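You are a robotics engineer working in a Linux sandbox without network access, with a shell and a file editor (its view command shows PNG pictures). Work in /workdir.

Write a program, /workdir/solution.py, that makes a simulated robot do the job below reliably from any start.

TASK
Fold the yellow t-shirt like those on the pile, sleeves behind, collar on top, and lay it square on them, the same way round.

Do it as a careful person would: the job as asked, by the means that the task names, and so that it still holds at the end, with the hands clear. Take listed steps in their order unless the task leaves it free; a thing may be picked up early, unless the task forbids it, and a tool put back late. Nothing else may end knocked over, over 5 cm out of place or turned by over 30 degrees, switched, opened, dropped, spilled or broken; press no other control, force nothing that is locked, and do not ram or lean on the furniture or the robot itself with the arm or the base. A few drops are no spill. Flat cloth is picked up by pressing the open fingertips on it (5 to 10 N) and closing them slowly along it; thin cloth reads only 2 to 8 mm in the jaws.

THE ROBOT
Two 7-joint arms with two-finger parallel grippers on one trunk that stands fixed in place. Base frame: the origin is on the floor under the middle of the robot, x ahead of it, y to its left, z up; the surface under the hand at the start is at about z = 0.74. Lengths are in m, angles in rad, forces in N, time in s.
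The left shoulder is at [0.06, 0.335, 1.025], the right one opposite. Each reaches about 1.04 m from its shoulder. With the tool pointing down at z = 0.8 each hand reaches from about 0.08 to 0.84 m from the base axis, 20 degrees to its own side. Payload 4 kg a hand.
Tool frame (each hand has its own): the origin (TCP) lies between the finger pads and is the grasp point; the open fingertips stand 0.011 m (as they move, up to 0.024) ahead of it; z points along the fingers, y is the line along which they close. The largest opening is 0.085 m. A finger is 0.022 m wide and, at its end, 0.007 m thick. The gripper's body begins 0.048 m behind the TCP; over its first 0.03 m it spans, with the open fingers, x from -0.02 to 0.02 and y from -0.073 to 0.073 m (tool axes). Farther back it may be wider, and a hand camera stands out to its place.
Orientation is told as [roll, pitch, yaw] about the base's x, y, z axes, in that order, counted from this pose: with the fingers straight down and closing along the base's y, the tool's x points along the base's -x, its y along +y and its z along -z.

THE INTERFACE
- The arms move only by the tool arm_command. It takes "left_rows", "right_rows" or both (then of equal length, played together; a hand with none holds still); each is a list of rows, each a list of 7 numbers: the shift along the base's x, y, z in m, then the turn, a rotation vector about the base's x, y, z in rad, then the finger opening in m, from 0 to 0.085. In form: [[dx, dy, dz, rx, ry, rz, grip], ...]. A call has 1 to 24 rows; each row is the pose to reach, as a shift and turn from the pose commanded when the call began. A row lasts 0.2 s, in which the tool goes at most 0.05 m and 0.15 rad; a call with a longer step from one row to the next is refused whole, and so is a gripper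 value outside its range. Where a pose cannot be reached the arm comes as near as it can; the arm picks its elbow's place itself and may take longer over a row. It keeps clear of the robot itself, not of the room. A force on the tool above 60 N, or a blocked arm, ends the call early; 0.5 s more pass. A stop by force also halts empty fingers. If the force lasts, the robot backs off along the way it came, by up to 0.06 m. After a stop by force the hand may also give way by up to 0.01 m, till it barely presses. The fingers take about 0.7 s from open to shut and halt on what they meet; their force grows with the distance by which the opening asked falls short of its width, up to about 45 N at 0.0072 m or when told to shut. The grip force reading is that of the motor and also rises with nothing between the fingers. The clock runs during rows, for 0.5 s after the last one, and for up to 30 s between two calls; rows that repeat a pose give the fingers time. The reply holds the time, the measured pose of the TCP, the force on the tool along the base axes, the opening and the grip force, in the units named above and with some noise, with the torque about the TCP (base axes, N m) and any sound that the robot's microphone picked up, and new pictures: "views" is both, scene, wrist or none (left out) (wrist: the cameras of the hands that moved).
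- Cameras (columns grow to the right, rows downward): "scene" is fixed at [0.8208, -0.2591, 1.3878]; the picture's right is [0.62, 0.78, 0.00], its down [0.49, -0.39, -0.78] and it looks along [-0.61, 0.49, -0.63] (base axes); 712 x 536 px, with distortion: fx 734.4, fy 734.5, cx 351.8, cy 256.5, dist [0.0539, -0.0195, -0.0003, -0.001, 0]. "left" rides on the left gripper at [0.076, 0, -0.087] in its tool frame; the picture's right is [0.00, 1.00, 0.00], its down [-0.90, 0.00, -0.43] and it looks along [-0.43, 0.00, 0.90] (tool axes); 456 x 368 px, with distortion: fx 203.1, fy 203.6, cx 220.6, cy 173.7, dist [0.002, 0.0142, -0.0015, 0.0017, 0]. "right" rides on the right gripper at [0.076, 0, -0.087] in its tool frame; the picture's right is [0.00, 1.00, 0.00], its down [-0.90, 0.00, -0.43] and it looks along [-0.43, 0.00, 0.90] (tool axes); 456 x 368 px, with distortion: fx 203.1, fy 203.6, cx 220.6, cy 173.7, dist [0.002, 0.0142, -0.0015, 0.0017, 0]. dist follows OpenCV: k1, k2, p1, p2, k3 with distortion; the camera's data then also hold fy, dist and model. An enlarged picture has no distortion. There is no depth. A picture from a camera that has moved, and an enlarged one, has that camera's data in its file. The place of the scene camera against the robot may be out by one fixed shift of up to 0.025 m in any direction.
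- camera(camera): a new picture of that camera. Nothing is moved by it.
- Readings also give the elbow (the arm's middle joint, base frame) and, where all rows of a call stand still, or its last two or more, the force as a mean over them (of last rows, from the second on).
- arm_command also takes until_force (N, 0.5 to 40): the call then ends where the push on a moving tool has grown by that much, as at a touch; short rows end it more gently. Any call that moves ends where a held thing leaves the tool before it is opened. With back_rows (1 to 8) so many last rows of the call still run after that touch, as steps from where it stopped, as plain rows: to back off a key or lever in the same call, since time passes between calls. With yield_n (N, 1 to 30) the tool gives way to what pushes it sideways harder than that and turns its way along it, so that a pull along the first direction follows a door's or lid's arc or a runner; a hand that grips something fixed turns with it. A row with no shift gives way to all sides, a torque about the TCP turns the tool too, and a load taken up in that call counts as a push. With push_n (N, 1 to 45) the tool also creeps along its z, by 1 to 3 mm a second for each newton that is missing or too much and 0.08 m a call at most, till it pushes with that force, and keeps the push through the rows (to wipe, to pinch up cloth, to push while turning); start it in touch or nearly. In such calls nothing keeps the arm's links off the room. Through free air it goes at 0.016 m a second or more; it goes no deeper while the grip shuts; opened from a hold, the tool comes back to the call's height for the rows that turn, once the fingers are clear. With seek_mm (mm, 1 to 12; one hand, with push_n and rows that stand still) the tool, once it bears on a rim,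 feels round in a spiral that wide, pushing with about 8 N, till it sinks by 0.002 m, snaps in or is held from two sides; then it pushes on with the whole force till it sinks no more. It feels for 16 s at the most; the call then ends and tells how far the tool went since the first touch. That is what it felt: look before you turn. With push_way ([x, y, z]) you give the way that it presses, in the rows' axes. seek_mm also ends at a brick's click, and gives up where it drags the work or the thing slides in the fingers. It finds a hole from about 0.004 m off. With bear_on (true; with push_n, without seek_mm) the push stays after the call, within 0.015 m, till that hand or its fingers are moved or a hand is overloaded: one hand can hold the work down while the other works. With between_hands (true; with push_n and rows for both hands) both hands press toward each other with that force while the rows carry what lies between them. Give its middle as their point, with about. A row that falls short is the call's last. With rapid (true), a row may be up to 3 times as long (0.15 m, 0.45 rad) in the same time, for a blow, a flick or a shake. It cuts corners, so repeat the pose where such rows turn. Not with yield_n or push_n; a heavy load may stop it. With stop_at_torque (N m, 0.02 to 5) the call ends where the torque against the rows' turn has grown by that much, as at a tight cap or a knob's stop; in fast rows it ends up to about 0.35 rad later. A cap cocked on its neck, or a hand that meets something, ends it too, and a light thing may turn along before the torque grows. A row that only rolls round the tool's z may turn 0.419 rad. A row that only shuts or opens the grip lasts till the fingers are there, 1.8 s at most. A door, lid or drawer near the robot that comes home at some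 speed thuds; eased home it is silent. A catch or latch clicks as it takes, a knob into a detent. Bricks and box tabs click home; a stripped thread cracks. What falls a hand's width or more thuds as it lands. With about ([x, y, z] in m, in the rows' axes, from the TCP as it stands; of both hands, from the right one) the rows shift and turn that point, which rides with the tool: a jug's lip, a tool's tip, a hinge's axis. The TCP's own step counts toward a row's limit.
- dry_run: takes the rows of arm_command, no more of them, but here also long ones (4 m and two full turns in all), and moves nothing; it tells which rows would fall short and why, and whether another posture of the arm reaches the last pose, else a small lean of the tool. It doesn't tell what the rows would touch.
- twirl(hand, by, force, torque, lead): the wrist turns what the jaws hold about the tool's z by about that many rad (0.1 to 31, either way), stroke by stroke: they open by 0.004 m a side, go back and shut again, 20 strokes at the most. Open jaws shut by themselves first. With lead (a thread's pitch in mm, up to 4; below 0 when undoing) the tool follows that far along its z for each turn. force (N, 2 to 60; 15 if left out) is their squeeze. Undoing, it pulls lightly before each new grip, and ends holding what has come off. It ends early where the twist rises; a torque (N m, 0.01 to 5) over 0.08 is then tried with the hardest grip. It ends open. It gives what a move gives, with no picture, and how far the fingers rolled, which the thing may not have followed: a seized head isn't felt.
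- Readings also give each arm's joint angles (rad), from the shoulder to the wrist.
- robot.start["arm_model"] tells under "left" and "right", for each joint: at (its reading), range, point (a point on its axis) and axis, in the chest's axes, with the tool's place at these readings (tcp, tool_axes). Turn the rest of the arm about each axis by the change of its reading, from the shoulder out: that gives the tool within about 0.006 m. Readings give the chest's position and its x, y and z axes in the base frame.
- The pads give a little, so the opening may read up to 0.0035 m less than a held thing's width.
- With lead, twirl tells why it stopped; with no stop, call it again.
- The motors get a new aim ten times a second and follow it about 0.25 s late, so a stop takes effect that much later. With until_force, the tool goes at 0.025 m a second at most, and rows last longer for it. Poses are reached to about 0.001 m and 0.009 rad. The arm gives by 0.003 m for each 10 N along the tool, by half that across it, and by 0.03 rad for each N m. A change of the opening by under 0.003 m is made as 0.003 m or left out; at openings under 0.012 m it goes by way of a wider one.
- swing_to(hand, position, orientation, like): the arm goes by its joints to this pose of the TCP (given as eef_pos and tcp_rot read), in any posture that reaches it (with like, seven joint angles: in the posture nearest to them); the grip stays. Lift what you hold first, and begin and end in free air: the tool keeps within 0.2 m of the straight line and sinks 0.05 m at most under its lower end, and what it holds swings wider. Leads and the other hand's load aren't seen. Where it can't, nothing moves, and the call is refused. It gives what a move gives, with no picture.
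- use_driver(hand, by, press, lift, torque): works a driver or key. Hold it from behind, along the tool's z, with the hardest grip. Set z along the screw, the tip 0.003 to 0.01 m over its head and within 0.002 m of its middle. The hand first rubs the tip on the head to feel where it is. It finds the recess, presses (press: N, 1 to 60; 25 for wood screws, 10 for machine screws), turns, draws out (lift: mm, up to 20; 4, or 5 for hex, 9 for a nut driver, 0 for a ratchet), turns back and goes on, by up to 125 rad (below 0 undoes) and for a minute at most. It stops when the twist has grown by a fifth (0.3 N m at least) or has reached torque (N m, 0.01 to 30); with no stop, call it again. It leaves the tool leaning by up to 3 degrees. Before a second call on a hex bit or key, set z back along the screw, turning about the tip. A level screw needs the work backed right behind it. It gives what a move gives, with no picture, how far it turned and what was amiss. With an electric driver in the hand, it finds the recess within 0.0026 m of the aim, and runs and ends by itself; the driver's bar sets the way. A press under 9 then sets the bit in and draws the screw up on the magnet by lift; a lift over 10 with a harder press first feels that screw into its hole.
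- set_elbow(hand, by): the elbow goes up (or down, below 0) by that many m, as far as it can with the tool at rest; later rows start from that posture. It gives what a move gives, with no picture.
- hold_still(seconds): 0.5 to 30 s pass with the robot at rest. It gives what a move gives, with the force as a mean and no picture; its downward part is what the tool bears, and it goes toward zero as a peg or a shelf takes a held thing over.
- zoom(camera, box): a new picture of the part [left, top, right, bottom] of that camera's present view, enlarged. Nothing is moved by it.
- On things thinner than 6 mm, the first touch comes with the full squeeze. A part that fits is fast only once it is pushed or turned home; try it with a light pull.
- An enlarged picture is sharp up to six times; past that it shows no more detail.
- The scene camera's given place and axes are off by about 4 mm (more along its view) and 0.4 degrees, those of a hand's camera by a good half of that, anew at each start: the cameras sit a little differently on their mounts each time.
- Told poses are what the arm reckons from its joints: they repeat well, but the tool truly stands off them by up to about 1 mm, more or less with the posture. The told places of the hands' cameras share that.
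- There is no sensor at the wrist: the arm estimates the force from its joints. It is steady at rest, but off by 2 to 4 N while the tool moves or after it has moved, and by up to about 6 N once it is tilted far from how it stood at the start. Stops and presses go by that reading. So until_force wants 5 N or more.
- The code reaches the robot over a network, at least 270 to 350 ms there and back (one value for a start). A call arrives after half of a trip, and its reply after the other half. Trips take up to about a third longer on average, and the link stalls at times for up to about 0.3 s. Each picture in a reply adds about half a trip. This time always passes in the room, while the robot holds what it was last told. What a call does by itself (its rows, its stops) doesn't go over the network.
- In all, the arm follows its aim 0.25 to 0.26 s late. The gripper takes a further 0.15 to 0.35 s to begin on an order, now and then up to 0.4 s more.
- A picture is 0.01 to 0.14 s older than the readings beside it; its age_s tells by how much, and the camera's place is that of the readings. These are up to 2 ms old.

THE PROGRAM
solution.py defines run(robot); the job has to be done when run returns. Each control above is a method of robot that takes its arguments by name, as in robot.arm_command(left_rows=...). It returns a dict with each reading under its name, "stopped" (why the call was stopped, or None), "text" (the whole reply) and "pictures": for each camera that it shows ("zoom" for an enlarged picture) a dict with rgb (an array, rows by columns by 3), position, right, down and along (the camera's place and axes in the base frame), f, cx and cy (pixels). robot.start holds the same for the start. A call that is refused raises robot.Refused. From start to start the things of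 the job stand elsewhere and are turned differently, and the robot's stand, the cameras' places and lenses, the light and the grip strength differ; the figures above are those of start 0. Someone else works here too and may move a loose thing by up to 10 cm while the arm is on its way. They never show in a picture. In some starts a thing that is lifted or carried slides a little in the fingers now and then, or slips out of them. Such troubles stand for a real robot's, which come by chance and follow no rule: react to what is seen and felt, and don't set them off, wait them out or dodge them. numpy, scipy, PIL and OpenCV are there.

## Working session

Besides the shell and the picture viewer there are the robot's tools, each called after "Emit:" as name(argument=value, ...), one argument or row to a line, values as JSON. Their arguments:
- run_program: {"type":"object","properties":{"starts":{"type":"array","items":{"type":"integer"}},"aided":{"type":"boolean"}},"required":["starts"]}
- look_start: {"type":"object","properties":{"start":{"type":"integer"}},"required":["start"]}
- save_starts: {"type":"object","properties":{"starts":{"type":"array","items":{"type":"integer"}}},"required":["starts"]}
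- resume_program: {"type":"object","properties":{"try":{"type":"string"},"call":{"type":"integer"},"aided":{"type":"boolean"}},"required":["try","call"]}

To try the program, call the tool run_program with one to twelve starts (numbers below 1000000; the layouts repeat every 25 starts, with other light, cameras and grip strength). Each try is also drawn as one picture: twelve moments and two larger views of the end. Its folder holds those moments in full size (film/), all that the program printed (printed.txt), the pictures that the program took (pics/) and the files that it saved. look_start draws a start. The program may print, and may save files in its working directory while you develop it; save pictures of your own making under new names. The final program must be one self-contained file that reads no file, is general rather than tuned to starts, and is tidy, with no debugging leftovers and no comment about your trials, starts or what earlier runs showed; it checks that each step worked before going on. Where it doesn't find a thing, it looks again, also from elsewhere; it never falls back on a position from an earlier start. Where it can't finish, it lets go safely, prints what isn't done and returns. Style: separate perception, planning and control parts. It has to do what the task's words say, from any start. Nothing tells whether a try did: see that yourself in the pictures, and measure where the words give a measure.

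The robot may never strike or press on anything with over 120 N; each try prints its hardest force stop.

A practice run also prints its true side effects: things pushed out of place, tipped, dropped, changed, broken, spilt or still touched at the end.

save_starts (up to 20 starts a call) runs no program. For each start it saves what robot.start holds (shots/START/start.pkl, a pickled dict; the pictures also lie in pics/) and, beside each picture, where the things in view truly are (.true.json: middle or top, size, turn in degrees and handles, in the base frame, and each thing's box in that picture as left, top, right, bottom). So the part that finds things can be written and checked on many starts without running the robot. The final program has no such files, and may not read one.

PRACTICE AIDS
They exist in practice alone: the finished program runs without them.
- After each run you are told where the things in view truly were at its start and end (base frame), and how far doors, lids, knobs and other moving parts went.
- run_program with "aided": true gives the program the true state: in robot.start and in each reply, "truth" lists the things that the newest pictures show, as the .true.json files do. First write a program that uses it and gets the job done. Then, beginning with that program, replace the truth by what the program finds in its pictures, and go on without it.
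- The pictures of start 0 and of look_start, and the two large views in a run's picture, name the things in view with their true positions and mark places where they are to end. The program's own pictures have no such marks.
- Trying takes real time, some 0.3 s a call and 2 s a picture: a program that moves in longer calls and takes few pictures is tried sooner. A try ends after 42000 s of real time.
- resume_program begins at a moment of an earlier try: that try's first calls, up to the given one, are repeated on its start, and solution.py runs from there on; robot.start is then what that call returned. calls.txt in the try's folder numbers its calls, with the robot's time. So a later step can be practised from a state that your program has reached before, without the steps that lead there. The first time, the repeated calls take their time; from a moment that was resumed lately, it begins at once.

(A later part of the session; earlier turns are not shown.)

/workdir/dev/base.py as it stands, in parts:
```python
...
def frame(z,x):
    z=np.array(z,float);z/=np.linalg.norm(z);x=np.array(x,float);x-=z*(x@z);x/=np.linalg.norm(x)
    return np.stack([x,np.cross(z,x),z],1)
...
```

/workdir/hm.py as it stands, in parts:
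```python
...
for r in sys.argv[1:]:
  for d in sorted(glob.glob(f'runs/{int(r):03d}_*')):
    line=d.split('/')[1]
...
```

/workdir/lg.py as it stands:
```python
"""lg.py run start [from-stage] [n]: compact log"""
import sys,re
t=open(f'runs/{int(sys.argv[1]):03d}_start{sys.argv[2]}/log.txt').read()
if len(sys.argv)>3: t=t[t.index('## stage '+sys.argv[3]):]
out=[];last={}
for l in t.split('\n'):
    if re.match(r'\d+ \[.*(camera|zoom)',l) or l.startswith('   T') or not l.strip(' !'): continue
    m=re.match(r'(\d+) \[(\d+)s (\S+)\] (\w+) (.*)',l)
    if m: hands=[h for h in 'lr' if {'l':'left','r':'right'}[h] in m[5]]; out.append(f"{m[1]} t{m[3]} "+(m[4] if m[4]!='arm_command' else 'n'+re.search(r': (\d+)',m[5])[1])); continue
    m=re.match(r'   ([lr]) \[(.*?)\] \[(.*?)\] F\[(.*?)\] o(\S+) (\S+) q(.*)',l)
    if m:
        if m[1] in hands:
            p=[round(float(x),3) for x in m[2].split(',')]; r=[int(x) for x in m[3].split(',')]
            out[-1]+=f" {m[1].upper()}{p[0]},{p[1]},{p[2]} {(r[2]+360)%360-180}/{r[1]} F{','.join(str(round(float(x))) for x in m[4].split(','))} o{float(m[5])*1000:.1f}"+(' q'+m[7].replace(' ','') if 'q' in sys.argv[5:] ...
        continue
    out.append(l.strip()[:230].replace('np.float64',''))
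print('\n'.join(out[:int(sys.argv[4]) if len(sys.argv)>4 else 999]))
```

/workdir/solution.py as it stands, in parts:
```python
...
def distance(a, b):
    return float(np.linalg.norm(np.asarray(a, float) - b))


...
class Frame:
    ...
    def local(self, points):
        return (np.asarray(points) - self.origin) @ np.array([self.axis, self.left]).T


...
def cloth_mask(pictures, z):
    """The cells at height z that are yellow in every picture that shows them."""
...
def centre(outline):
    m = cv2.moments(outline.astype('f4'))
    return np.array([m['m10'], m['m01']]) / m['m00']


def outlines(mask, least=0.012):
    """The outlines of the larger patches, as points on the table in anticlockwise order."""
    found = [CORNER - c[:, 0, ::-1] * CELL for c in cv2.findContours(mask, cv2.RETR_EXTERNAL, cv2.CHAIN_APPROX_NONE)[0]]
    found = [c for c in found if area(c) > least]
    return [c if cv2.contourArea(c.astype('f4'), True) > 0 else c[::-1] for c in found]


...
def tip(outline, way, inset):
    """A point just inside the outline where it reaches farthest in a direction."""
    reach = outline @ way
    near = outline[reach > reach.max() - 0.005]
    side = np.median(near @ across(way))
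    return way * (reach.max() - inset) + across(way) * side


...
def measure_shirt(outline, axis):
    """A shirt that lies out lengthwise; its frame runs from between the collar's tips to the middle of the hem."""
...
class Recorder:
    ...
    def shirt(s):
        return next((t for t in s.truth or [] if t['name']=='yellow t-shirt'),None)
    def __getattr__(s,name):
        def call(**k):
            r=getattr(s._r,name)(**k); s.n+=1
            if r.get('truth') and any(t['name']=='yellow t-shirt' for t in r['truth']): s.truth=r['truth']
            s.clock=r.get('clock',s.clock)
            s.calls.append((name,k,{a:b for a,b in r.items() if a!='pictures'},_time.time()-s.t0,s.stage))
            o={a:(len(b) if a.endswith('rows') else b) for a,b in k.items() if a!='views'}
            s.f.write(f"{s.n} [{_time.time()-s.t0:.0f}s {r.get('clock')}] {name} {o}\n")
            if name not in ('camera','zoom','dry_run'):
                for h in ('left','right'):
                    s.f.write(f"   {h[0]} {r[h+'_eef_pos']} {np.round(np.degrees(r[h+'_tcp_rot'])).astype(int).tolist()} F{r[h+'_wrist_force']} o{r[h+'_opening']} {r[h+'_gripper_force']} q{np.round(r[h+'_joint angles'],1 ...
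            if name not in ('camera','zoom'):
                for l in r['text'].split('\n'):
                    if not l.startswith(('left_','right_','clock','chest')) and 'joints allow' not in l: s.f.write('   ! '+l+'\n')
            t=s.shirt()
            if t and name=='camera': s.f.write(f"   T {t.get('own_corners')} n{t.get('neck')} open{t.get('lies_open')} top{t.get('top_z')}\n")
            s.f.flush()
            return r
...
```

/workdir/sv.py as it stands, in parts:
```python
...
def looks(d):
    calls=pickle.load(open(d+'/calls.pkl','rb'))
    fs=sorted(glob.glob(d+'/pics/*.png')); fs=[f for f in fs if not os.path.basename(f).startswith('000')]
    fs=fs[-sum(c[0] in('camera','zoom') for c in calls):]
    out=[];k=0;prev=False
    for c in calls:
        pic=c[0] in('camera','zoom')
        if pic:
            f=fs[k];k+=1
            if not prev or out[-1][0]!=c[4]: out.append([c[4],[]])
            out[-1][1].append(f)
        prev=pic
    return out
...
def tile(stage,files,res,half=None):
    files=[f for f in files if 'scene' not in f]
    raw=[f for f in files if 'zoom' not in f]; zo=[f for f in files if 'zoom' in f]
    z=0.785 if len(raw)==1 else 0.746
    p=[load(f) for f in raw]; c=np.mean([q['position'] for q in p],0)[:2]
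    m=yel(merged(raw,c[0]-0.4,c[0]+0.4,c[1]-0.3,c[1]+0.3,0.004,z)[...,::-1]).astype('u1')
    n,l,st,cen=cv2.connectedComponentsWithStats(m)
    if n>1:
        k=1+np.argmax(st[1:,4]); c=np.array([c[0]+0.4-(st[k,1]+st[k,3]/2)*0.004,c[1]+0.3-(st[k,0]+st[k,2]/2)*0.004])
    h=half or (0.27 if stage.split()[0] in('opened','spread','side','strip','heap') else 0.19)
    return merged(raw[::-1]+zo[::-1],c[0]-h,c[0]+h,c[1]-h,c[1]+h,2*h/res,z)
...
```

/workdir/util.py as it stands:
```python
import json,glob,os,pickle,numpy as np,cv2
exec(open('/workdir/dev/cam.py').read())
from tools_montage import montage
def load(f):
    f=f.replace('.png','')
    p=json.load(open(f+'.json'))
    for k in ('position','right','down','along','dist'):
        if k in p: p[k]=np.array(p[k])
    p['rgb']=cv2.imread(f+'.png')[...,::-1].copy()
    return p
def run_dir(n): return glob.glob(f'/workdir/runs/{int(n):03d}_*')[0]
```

View /workdir/tmp/a.png

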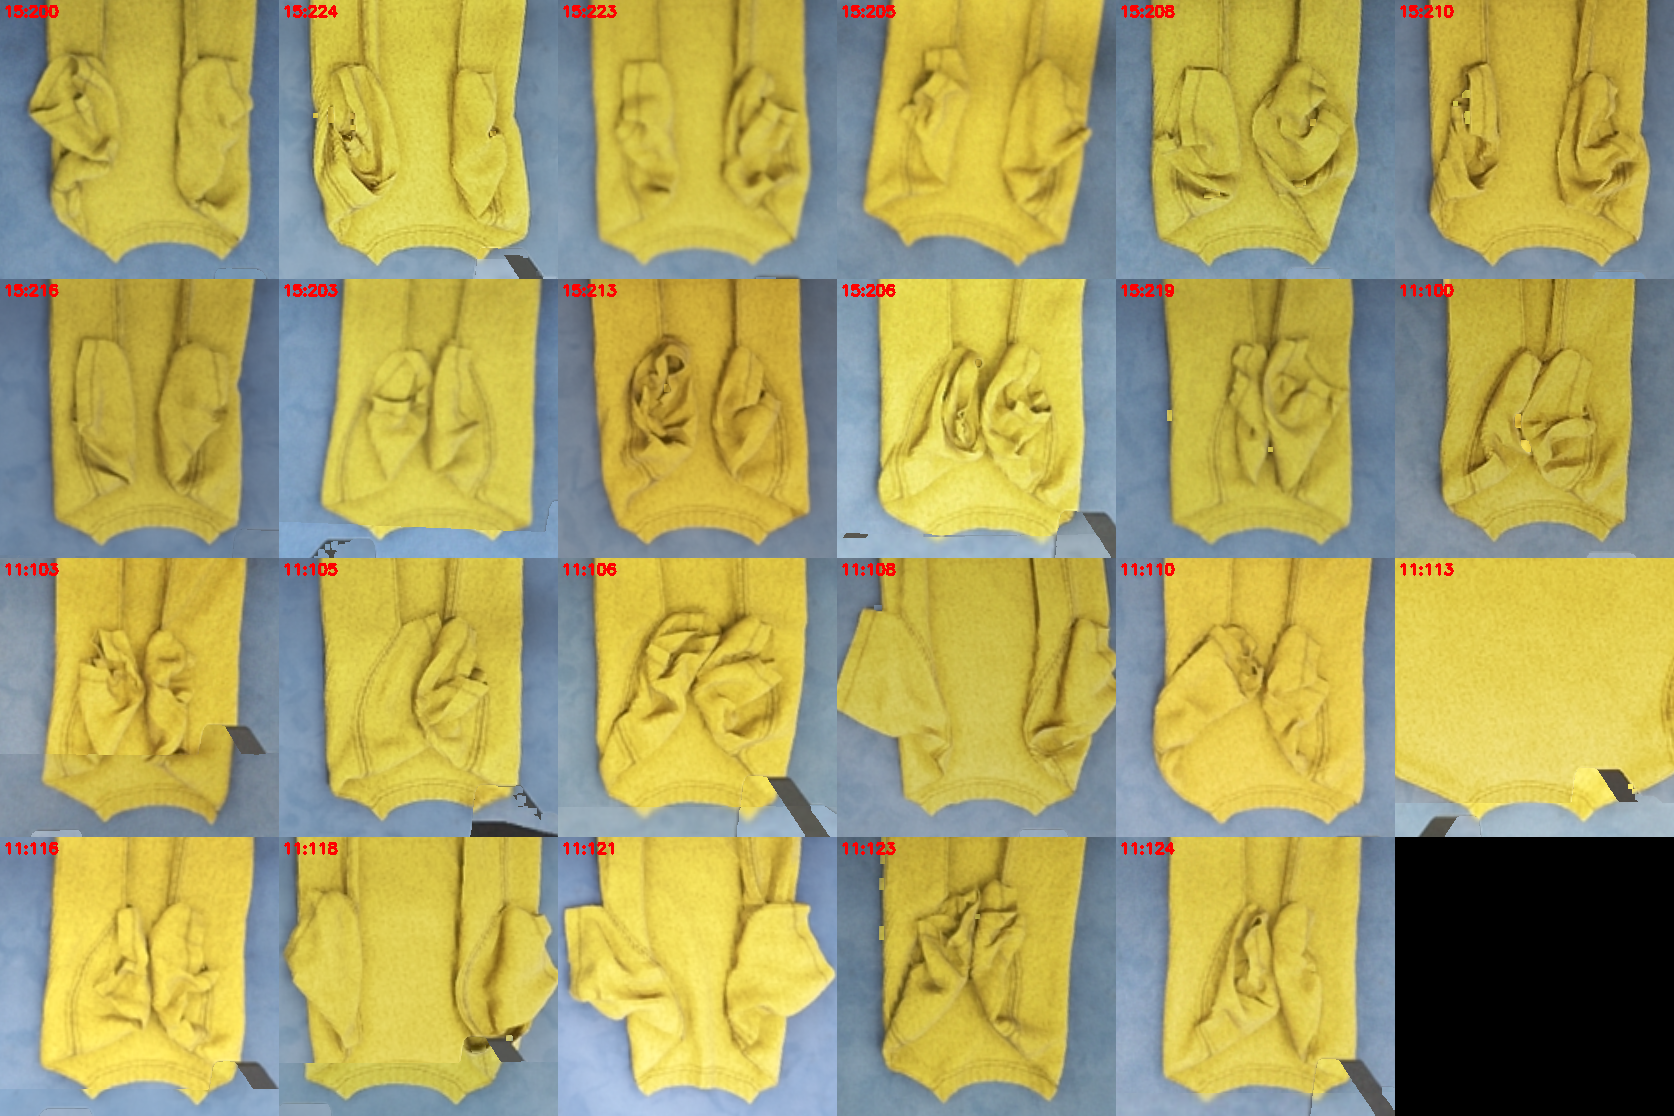

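```bash
cd /workdir; grep "## table" runs/019_start405/log.txt; python lg.py 019 405 folded 30 q | cut -c1-270 | sed -n 6,26p; for s in 402 417 423 421 424; do echo $s; grep -h "## shirt\|## stage hea\|## touch" runs/019_start$s/log.txt | tr '\n' ';' | sed 's/## //g' | cut -c1-900; echo; done
```

```text
## table Table(front=0.3839999999999999, left=0.742) Site(y=np.float64(0.28203396045352547), near=0.4539999999999999, hem=np.float64(0.9039999999999999))
109 t217.2 n7 L0.414,0.703,1.169 0/12 F1,2,0 o85.2 q[-0.9,0.4,-0.1,1.0,-0.1,1.6,0.9] R0.59,-0.152,1.138 9/24 F0,1,-1 o85.2 q[0.6,0.3,0.3,1.3,-0.0,1.1,-0.1]
## stage hover
## grips [0.89, 0.386, 0.763, -30.276, 41.453, -24.2, 0.05] [0.909, 0.207, 0.761, 32.535, 48.054, 30.656, 0.05]
112 t222.4 n14 L0.891,0.385,0.863 -30/48 F1,2,-2 o49.2 q[-0.4,1.2,-0.5,0.9,-0.4,0.5,1.2] R0.906,0.206,0.854 31/81 F0,4,0 o50.4 q[0.5,1.5,-0.1,0.6,-0.0,-0.3,0.1]
## moved 0 216
## moved 0 0
115 t225.4 n5 L0.889,0.386,0.783 -30/48 F1,2,-2 o49.2 q[-0.5,1.3,-0.5,0.9,-0.4,0.4,1.3] R0.907,0.205,0.794 33/61 F1,2,0 o50.4 q[0.6,1.7,0.4,0.0,-0.4,0.4,0.0]
! right hand out of reach, approached as far as the arm can: row 3 (row 3: joint 4 at its end (1 is at the shoulder); short by 0.013 m and 0.07 rad)
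116 t226.9 n1 L0.89,0.386,0.767 -30/48 F0,3,4 o49.6 q[-0.5,1.3,-0.5,0.9,-0.4,0.4,1.3] R0.906,0.205,0.791 33/61 F0,2,-1 o50.4 q[0.6,1.7,0.4,0.0,-0.4,0.4,0.0]
! right hand out of reach, approached as far as the arm can: row 1 (row 1: joint 4 at its end (1 is at the shoulder); short by 0.03 m and 0.07 rad)
## press {'left': 5.8, 'right': -0.5}
117 t227.9 n1 L0.89,0.386,0.767 -30/48 F-1,2,6 o50.0 q[-0.5,1.3,-0.6,0.9,-0.4,0.4,1.3] R0.906,0.204,0.788 33/61 F0,3,-1 o50.4 q[0.6,1.7,0.4,0.0,-0.4,0.4,0.0]
## press {'left': 8.1, 'right': -0.6}
118 t229.1 n1 L0.89,0.386,0.767 -30/49 F-2,2,9 o50.4 q[-0.5,1.3,-0.6,0.9,-0.4,0.4,1.3] R0.905,0.204,0.785 33/61 F1,3,-1 o50.4 q[0.6,1.7,0.4,0.0,-0.4,0.4,0.0]
119 t232.6 n1 L0.891,0.382,0.769 -30/49 F-2,-1,10 o4.8 q[-0.5,1.3,-0.6,0.9,-0.4,0.4,1.3] R0.905,0.204,0.785 33/61 F1,4,-2 o0.0 q[0.6,1.7,0.4,0.1,-0.4,0.4,0.0]
## empty right
120 t234.3 n5 R0.906,0.207,0.823 33/60 F0,3,0 o24.8 q[0.6,1.6,0.4,0.0,-0.4,0.4,0.0]
! right hand out of reach, approached as far as the arm can: row 3 (row 3: joint 4 at its end (1 is at the shoulder); short by 0.004 m and 0.017 rad)
121 t236.2 n3 R0.901,0.206,0.807 33/59 F0,3,-1 o38.0 q[0.6,1.6,0.4,0.1,-0.5,0.4,0.0]
! right hand out of reach, approached as far as the arm can: row 2 (row 2: joint 4 at its end (1 is at the shoulder); short by 0.007 m and 0.017 rad)
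122 t237.8 n3 R0.9,0.207,0.804 33/59 F1,2,-1 o50.0 q[0.6,1.6,0.4,0.1,-0.5,0.4,0.0]
402
touch 0.041 0.3;stage heap;shirt 0.014 45.967 0.443 0.256 0.11 False;shirt 0.018 -0.833 0.488 0.346 0.163 True;shirt 0.009 -12.836 0.376 0.351 0.113 False;shirt 0.008 -13.03 0.372 0.352 0.111 False;shirt 0.029 -6.85 0.383 0.34 0.128 False;shirt 0.008 -38.239 0.493 0.241 0.137 False;shirt 0.009 -2.339 0.485 0.35 0.166 True;shirt 0.013 -7.082 0.4 0.338 0.131 False;stage heap;stage heap;

417
touch 0.039 -0.9;stage heap;stage heap;shirt 0.031 41.451 0.43 0.268 0.099 False;shirt 0.044 -1.238 0.487 0.272 0.14 False;shirt 0.024 -169.502 0.42 0.382 0.123 False;shirt 0.028 3.132 0.318 0.332 0.099 False;stage heap;stage heap;shirt 0.025 -58.535 0.433 0.306 0.104 False;shirt 0.024 1.228 0.487 0.334 0.158 True;

423
touch 0.04 -1.1;stage heap;shirt 0.014 43.083 0.445 0.247 0.111 False;shirt 0.014 -0.009 0.486 0.342 0.162 True;touch 0.012 2.3;touch 0.013 2.4;stage heap;stage heap;shirt;

421
touch 0.037 4.8;stage heap;shirt 0.017 38.89 0.432 0.281 0.11 False;shirt 0.011 1.742 0.483 0.327 0.156 False;shirt 0.032 -0.524 0.486 0.318 0.154 True;touch 0.012 1.0;touch 0.012 2.3;stage heap;stage heap;

424
touch 0.04 -2.0;stage heap;shirt 0.017 42.787 0.451 0.258 0.113 False;shirt 0.01 1.341 0.49 0.336 0.167 True;touch 0.011 0.5;touch 0.011 1.2;stage heap;stage heap;stage heap;stage heap;
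```

```bash
cd /workdir; python sv.py 019 'heap,opened,spread' 402 417 423 421 424 --px 240 --cols 8 --half 0.33
```

```text
(no output)
```

View /workdir/tmp/a.png

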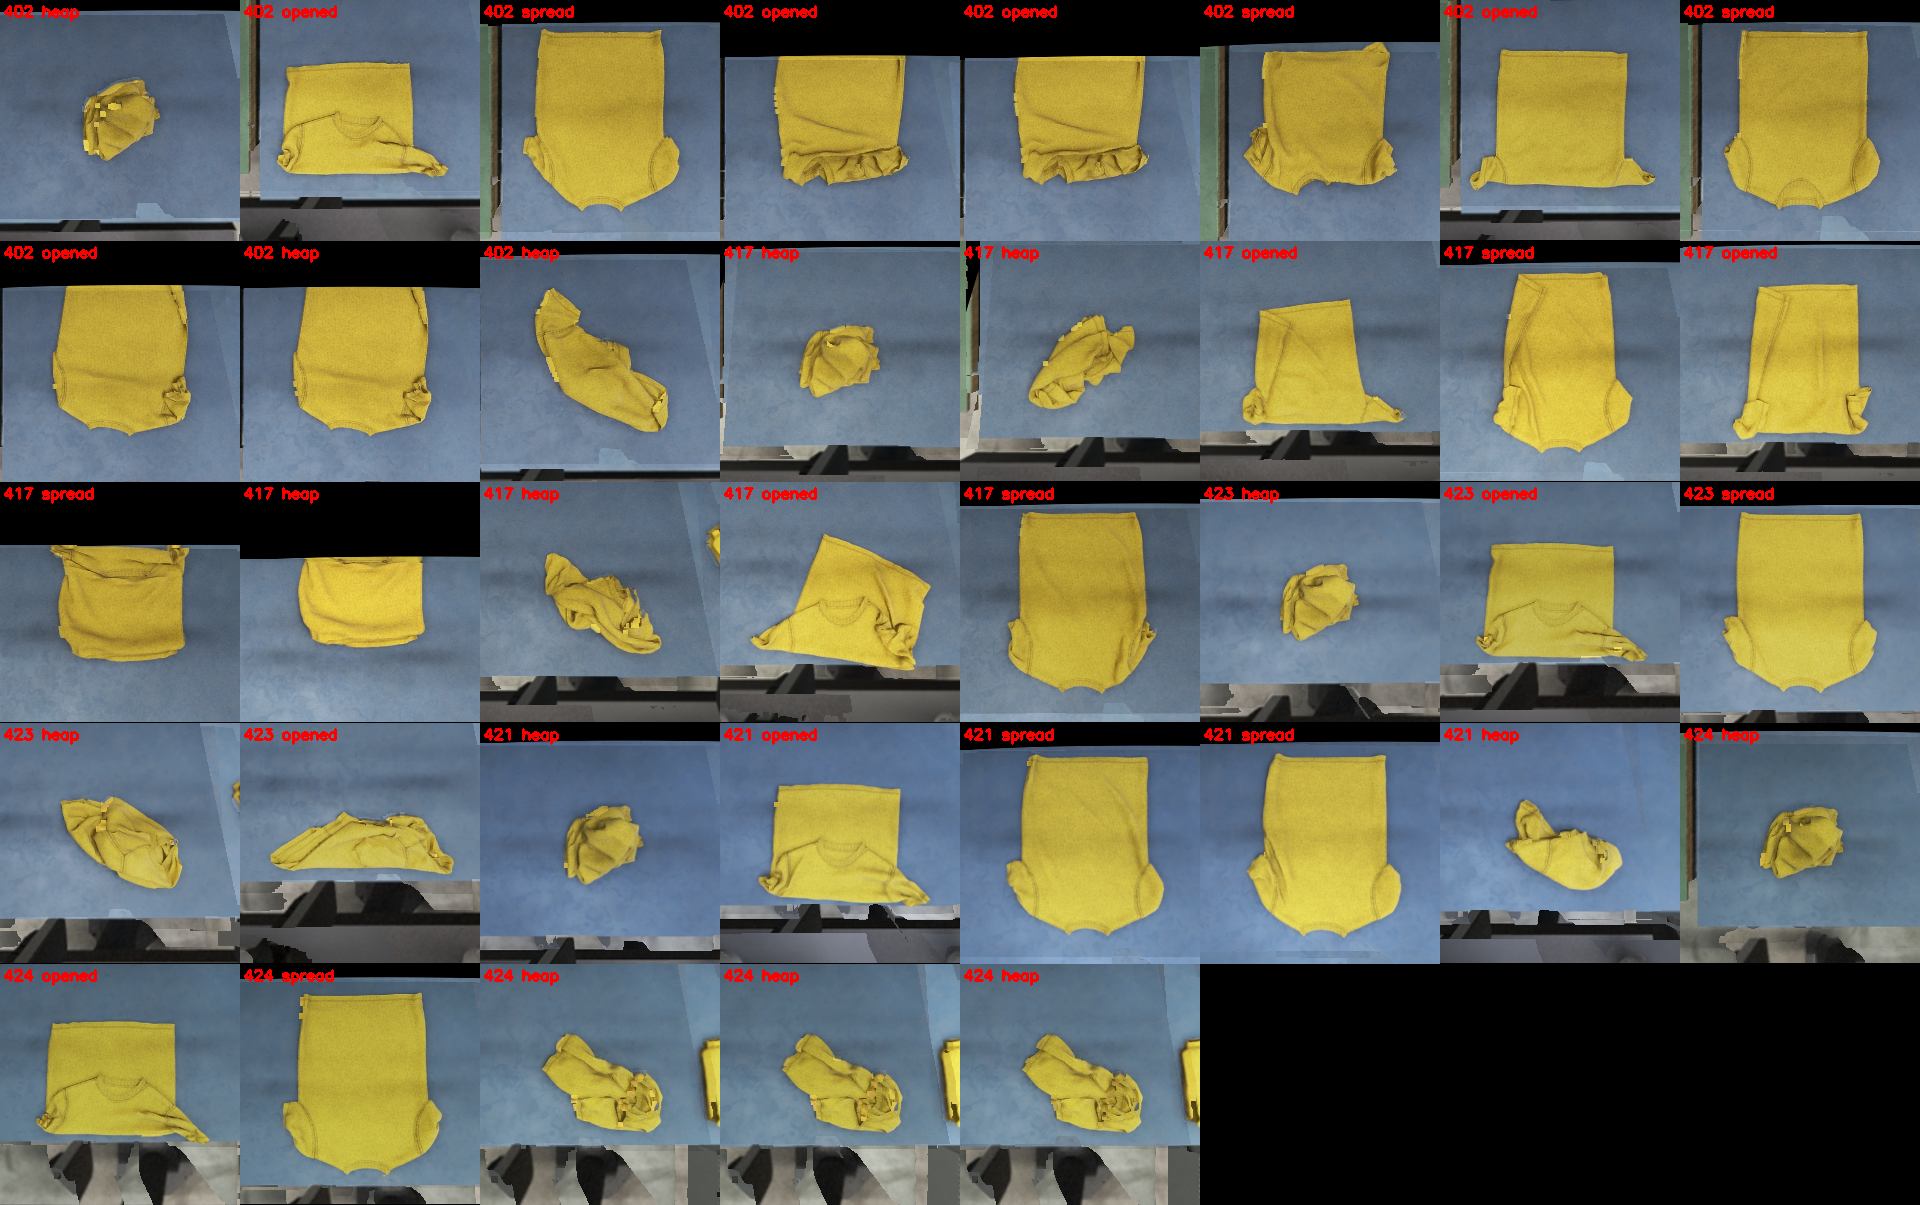

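```bash
cd /workdir; cat > sl.py <<'E'
from sv import *
import solution as S, sys, ast
def outline(F):
    raw=[load(f) for f in F if 'zoom' not in f and 'scene' not in f][:2]; c=np.mean([q['position'] for q in raw],0)[:2]
    return min(S.outlines(S.cloth_mask(raw,.745)),key=lambda o:S.distance(S.centre(o),c))
rows=[]
for r in sys.argv[1:]:
  for d in sorted(glob.glob(f'runs/{int(r):03d}_*')):
    L=looks(d); N=[l[0] for l in L]
    if 'strip' not in N: continue
    ks=N.index('strip'); k=max(i for i in range(ks) if N[i]=='spread')
    calls=pickle.load(open(d+'/calls.pkl','rb'))
    T={}
    for c in calls:
        if c[0]=='camera' and c[2].get('truth'):
            t=[t for t in c[2]['truth'] if t['name']=='yellow t-shirt']
            if t and not ('strip' in T and c[4] in('spread','strip')): T[c[4]]=t[0]
    a=S.measure_shirt(outline(L[k][1]),(1,0)); b=S.measure_shirt(outline(L[ks][1]),(1,0))
    for side in(1,-1):
        u,v=a.frame.local(a.outline).T; v=v*side
        p=a.frame.local(S.tip(a.outline[u<.24],side*a.frame.left,.01))*[1,side]
        C=[a.frame.local(c[:2])*[1,side] for c in T['spread']['own_corners'][2:]]; i=int(np.argmax([c[1] for c in C]))
        c2=b.frame.local(T['strip']['own_corners'][2+i][:2])*[1,side]
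        v09=v[abs(u-.09)<.004].max(); u14=u[abs(v-.14)<.004].min()
        U,W=b.frame.local(b.outline).T; W=W*side; j=np.argmax(W-U)
        rows.append((C[i][1],f"{d[5:8]}:{d.split('start')[1]:>3} {'LR'[side<0]} pinch {p[0]:.3f},{p[1]:.3f} cuff {C[i][0]:.3f},{C[i][1]:.3f} v09 {v09:.3f} u14 {u14:.3f} -> cuff {c2[0]:.3f},{c2[1]:+.3f} corner {U[j]:.3f},{W[j]:.3f} max {W[U<.12].max():.3f} waist {W[abs(U-.17)<.01].max():.3f}"))
for _,l in sorted(rows): print(l)
E
python sl.py 17 19
```

```text
019:400 R pinch 0.148,0.203 cuff 0.139,0.157 v09 0.196 u14 0.039 -> cuff 0.135,+0.041 corner 0.021,0.092 max 0.095 waist 0.092
019:404 R pinch 0.158,0.202 cuff 0.134,0.158 v09 0.188 u14 0.042 -> cuff 0.130,+0.052 corner 0.023,0.092 max 0.095 waist 0.088
019:423 R pinch 0.158,0.197 cuff 0.142,0.159 v09 0.191 u14 0.042 -> cuff 0.125,+0.060 corner 0.019,0.093 max 0.097 waist 0.093
017:300 R pinch 0.166,0.205 cuff 0.145,0.159 v09 0.188 u14 0.041 -> cuff 0.143,+0.098 corner 0.024,0.116 max 0.123 waist 0.117
019:414 R pinch 0.129,0.189 cuff 0.132,0.161 v09 0.195 u14 0.044 -> cuff 0.119,+0.085 corner 0.019,0.096 max 0.111 waist 0.104
019:423 L pinch 0.164,0.201 cuff 0.151,0.162 v09 0.181 u14 0.058 -> cuff 0.149,+0.069 corner 0.025,0.091 max 0.117 waist 0.104
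017:323 R pinch 0.156,0.198 cuff 0.150,0.163 v09 0.172 u14 0.049 -> cuff 0.160,+0.072 corner 0.027,0.102 max 0.115 waist 0.112
019:424 R pinch 0.156,0.193 cuff 0.149,0.164 v09 0.183 u14 0.042 -> cuff 0.132,+0.062 corner 0.022,0.094 max 0.101 waist 0.093
019:421 R pinch 0.140,0.184 cuff 0.141,0.165 v09 0.186 u14 0.049 -> cuff 0.111,+0.070 corner 0.014,0.085 max 0.096 waist 0.091
017:321 R pinch 0.150,0.202 cuff 0.134,0.166 v09 0.197 u14 0.039 -> cuff 0.119,+0.034 corner 0.020,0.087 max 0.091 waist 0.083
019:421 L pinch 0.171,0.197 cuff 0.171,0.166 v09 0.168 u14 0.057 -> cuff 0.168,+0.069 corner 0.008,0.073 max 0.120 waist 0.103
017:303 R pinch 0.162,0.199 cuff 0.144,0.166 v09 0.192 u14 0.046 -> cuff 0.140,+0.071 corner 0.018,0.093 max 0.115 waist 0.106
017:316 R pinch 0.127,0.189 cuff 0.141,0.168 v09 0.196 u14 0.044 -> cuff 0.114,+0.089 corner 0.022,0.099 max 0.104 waist 0.102
017:316 L pinch 0.177,0.207 cuff 0.150,0.169 v09 0.188 u14 0.052 -> cuff 0.148,+0.083 corner 0.047,0.131 max 0.134 waist 0.119
019:413 L pinch 0.153,0.201 cuff 0.156,0.170 v09 0.186 u14 0.051 -> cuff 0.132,+0.061 corner 0.033,0.109 max 0.111 waist 0.109
017:313 R pinch 0.152,0.191 cuff 0.139,0.170 v09 0.193 u14 0.046 -> cuff 0.119,+0.086 corner 0.025,0.106 max 0.120 waist 0.114
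017:306 R pinch 0.158,0.210 cuff 0.146,0.171 v09 0.201 u14 0.044 -> cuff 0.132,+0.071 corner 0.028,0.121 max 0.121 waist 0.108
017:321 L pinch 0.170,0.212 cuff 0.155,0.172 v09 0.193 u14 0.043 -> cuff 0.145,+0.075 corner 0.026,0.107 max 0.109 waist 0.107
019:408 R pinch 0.144,0.193 cuff 0.144,0.176 v09 0.197 u14 0.040 -> cuff 0.124,+0.081 corner 0.023,0.106 max 0.111 waist 0.106
017:303 L pinch 0.168,0.221 cuff 0.148,0.177 v09 0.200 u14 0.044 -> cuff 0.156,+0.061 corner 0.026,0.093 max 0.119 waist 0.108
019:414 L pinch 0.137,0.203 cuff 0.136,0.177 v09 0.193 u14 0.044 -> cuff 0.120,+0.032 corner 0.019,0.090 max 0.090 waist 0.090
019:405 L pinch 0.154,0.201 cuff 0.136,0.179 v09 0.167 u14 0.056 -> cuff 0.163,+0.056 corner 0.032,0.108 max 0.108 waist 0.097
019:424 L pinch 0.168,0.213 cuff 0.144,0.180 v09 0.197 u14 0.046 -> cuff 0.134,+0.036 corner 0.018,0.088 max 0.101 waist 0.094
017:300 L pinch 0.143,0.203 cuff 0.150,0.181 v09 0.184 u14 0.055 -> cuff 0.124,+0.058 corner 0.040,0.105 max 0.120 waist 0.111
017:323 L pinch 0.145,0.203 cuff 0.146,0.181 v09 0.204 u14 0.047 -> cuff 0.127,+0.079 corner 0.035,0.108 max 0.113 waist 0.110
017:305 L pinch 0.142,0.200 cuff 0.139,0.182 v09 0.179 u14 0.062 -> cuff 0.137,+0.045 corner 0.029,0.099 max 0.104 waist 0.101
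019:413 R pinch 0.128,0.201 cuff 0.142,0.182 v09 0.202 u14 0.039 -> cuff 0.130,+0.062 corner 0.019,0.082 max 0.096 waist 0.095
019:410 R pinch 0.109,0.201 cuff 0.143,0.184 v09 0.209 u14 0.036 -> cuff 0.126,+0.072 corner 0.013,0.085 max 0.096 waist 0.094
017:324 L pinch 0.132,0.202 cuff 0.128,0.184 v09 0.200 u14 0.047 -> cuff 0.118,+0.067 corner 0.033,0.119 max 0.123 waist 0.107
019:408 L pinch 0.141,0.210 cuff 0.142,0.188 v09 0.179 u14 0.046 -> cuff 0.128,+0.030 corner 0.021,0.094 max 0.111 waist 0.098
017:324 R pinch 0.145,0.204 cuff 0.151,0.189 v09 0.190 u14 0.043 -> cuff 0.148,+0.056 corner 0.033,0.115 max 0.116 waist 0.105
017:314 R pinch 0.149,0.211 cuff 0.146,0.191 v09 0.206 u14 0.038 -> cuff 0.128,+0.042 corner 0.022,0.103 max 0.109 waist 0.102
019:405 R pinch 0.166,0.217 cuff 0.145,0.195 v09 0.212 u14 0.038 -> cuff 0.134,+0.039 corner 0.019,0.104 max 0.108 waist 0.099
019:410 L pinch 0.123,0.201 cuff 0.129,0.196 v09 0.153 u14 0.068 -> cuff 0.120,+0.030 corner 0.046,0.112 max 0.128 waist 0.112
017:313 L pinch 0.152,0.202 cuff 0.155,0.205 v09 0.171 u14 0.062 -> cuff 0.131,+0.035 corner 0.045,0.110 max 0.122 waist 0.110
017:305 R pinch 0.137,0.214 cuff 0.139,0.205 v09 0.211 u14 0.044 -> cuff 0.128,+0.031 corner 0.017,0.084 max 0.093 waist 0.096
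019:404 L pinch 0.165,0.217 cuff 0.133,0.206 v09 0.203 u14 0.044 -> cuff 0.157,+0.056 corner 0.027,0.100 max 0.128 waist 0.103
017:314 L pinch 0.154,0.199 cuff 0.135,0.207 v09 0.176 u14 0.056 -> cuff 0.128,+0.053 corner 0.022,0.101 max 0.117 waist 0.116
017:306 L pinch 0.140,0.220 cuff 0.141,0.209 v09 0.189 u14 0.052 -> cuff 0.145,+0.030 corner 0.023,0.091 max 0.099 waist 0.094
019:400 L pinch 0.135,0.229 cuff 0.127,0.224 v09 0.170 u14 0.059 -> cuff 0.113,+0.007 corner 0.021,0.088 max 0.105 waist 0.104
```

```bash
cd /workdir; ls; wc -l src/*.py dev/*.py; cat mk.sh; cat src/a_base.py
```

```text
ct.py
cv.py
dev
hf.py
hm.py
hv.py
lg.py
m.py
mk.sh
mock.py
old
ov.py
pics
pr.py
pv.py
runs
rv.py
sf.py
sh.py
shots
sl.py
solution.py
src
st.py
start0
sv.py
th.py
tmp
tools_montage.py
tt.py
util.py
    69 src/a_base.py
   242 src/b_see.py
   300 src/c_plan.py
   209 src/d_arms.py
   412 src/e_job.py
    60 dev/base.py
    15 dev/cam.py
   169 dev/core.py
    42 dev/dry.py
    49 dev/dry2.py
    24 dev/dry3.py
    11 dev/e1.py
    46 dev/e2.py
   116 dev/e3.py
    60 dev/e4.py
   216 dev/e5.py
    90 dev/e6.py
   240 dev/e7.py
   253 dev/e8.py
     1 dev/ids.py
   202 dev/job.py
    14 dev/lab.py
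    22 dev/reach.py
    47 dev/rec.py
    19 dev/var.py
    27 dev/x1.py
  2955 total
cd /workdir; f=""; for n in "$@"; do f="$f dev/$n.py"; done; cat src/a_base.py src/b_see.py src/c_plan.py src/d_arms.py src/e_job.py $f > solution.py
"""Fold a crumpled t-shirt and lay it on the pile of folded ones."""
from collections import namedtuple
from contextlib import suppress
from itertools import product

import cv2
import numpy as np
from scipy.spatial.transform import Rotation

HANDS = ('left', 'right')
SIDE = {'left': 1, 'right': -1}
OTHER = {'left': 'right', 'right': 'left'}
SHOULDER = {hand: np.array([0.06, 0.335 * SIDE[hand], 1.025]) for hand in HANDS}
TABLE_Z, TABLE_DEPTH = 0.74, 0.70
SHIRT_LENGTH, HEM_WIDTH, COLLAR_WIDTH = 0.485, 0.345, 0.11
TIME_LIMIT = 800
def note(*a): pass


# ======================================================================== geometry

def unit(v):
    v = np.asarray(v, float)
    return v / max(np.linalg.norm(v), 1e-9)


def distance(a, b):
    return float(np.linalg.norm(np.asarray(a, float) - b))


def at(xy, z):
    return np.array([xy[0], xy[1], z], float)


def across(v):
    """The vector a quarter turn to the left of v."""
    return np.array([-v[1], v[0]])


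def corners(frame, length, width):
    return np.array([frame.point(a * length / 2, b * width / 2) for a, b in ((1, 1), (-1, 1), (-1, -1), (1, -1))])


def heading(v):
    return float(np.degrees(np.arctan2(v[1], v[0])))


def direction(degrees):
    return np.array([np.cos(np.radians(degrees)), np.sin(np.radians(degrees))])


def wrap(degrees):
    return (degrees + 180) % 360 - 180


class Frame:
    """A frame on the table: u runs along the axis, v to its left."""

    def __init__(self, origin, axis):
        self.origin, self.axis = np.asarray(origin, float), unit(axis)
        self.left = across(self.axis)
        self.heading = heading(self.axis)

    def point(self, u, v):
        return self.origin + u * self.axis + v * self.left

    def local(self, points):
        return (np.asarray(points) - self.origin) @ np.array([self.axis, self.left]).T
```

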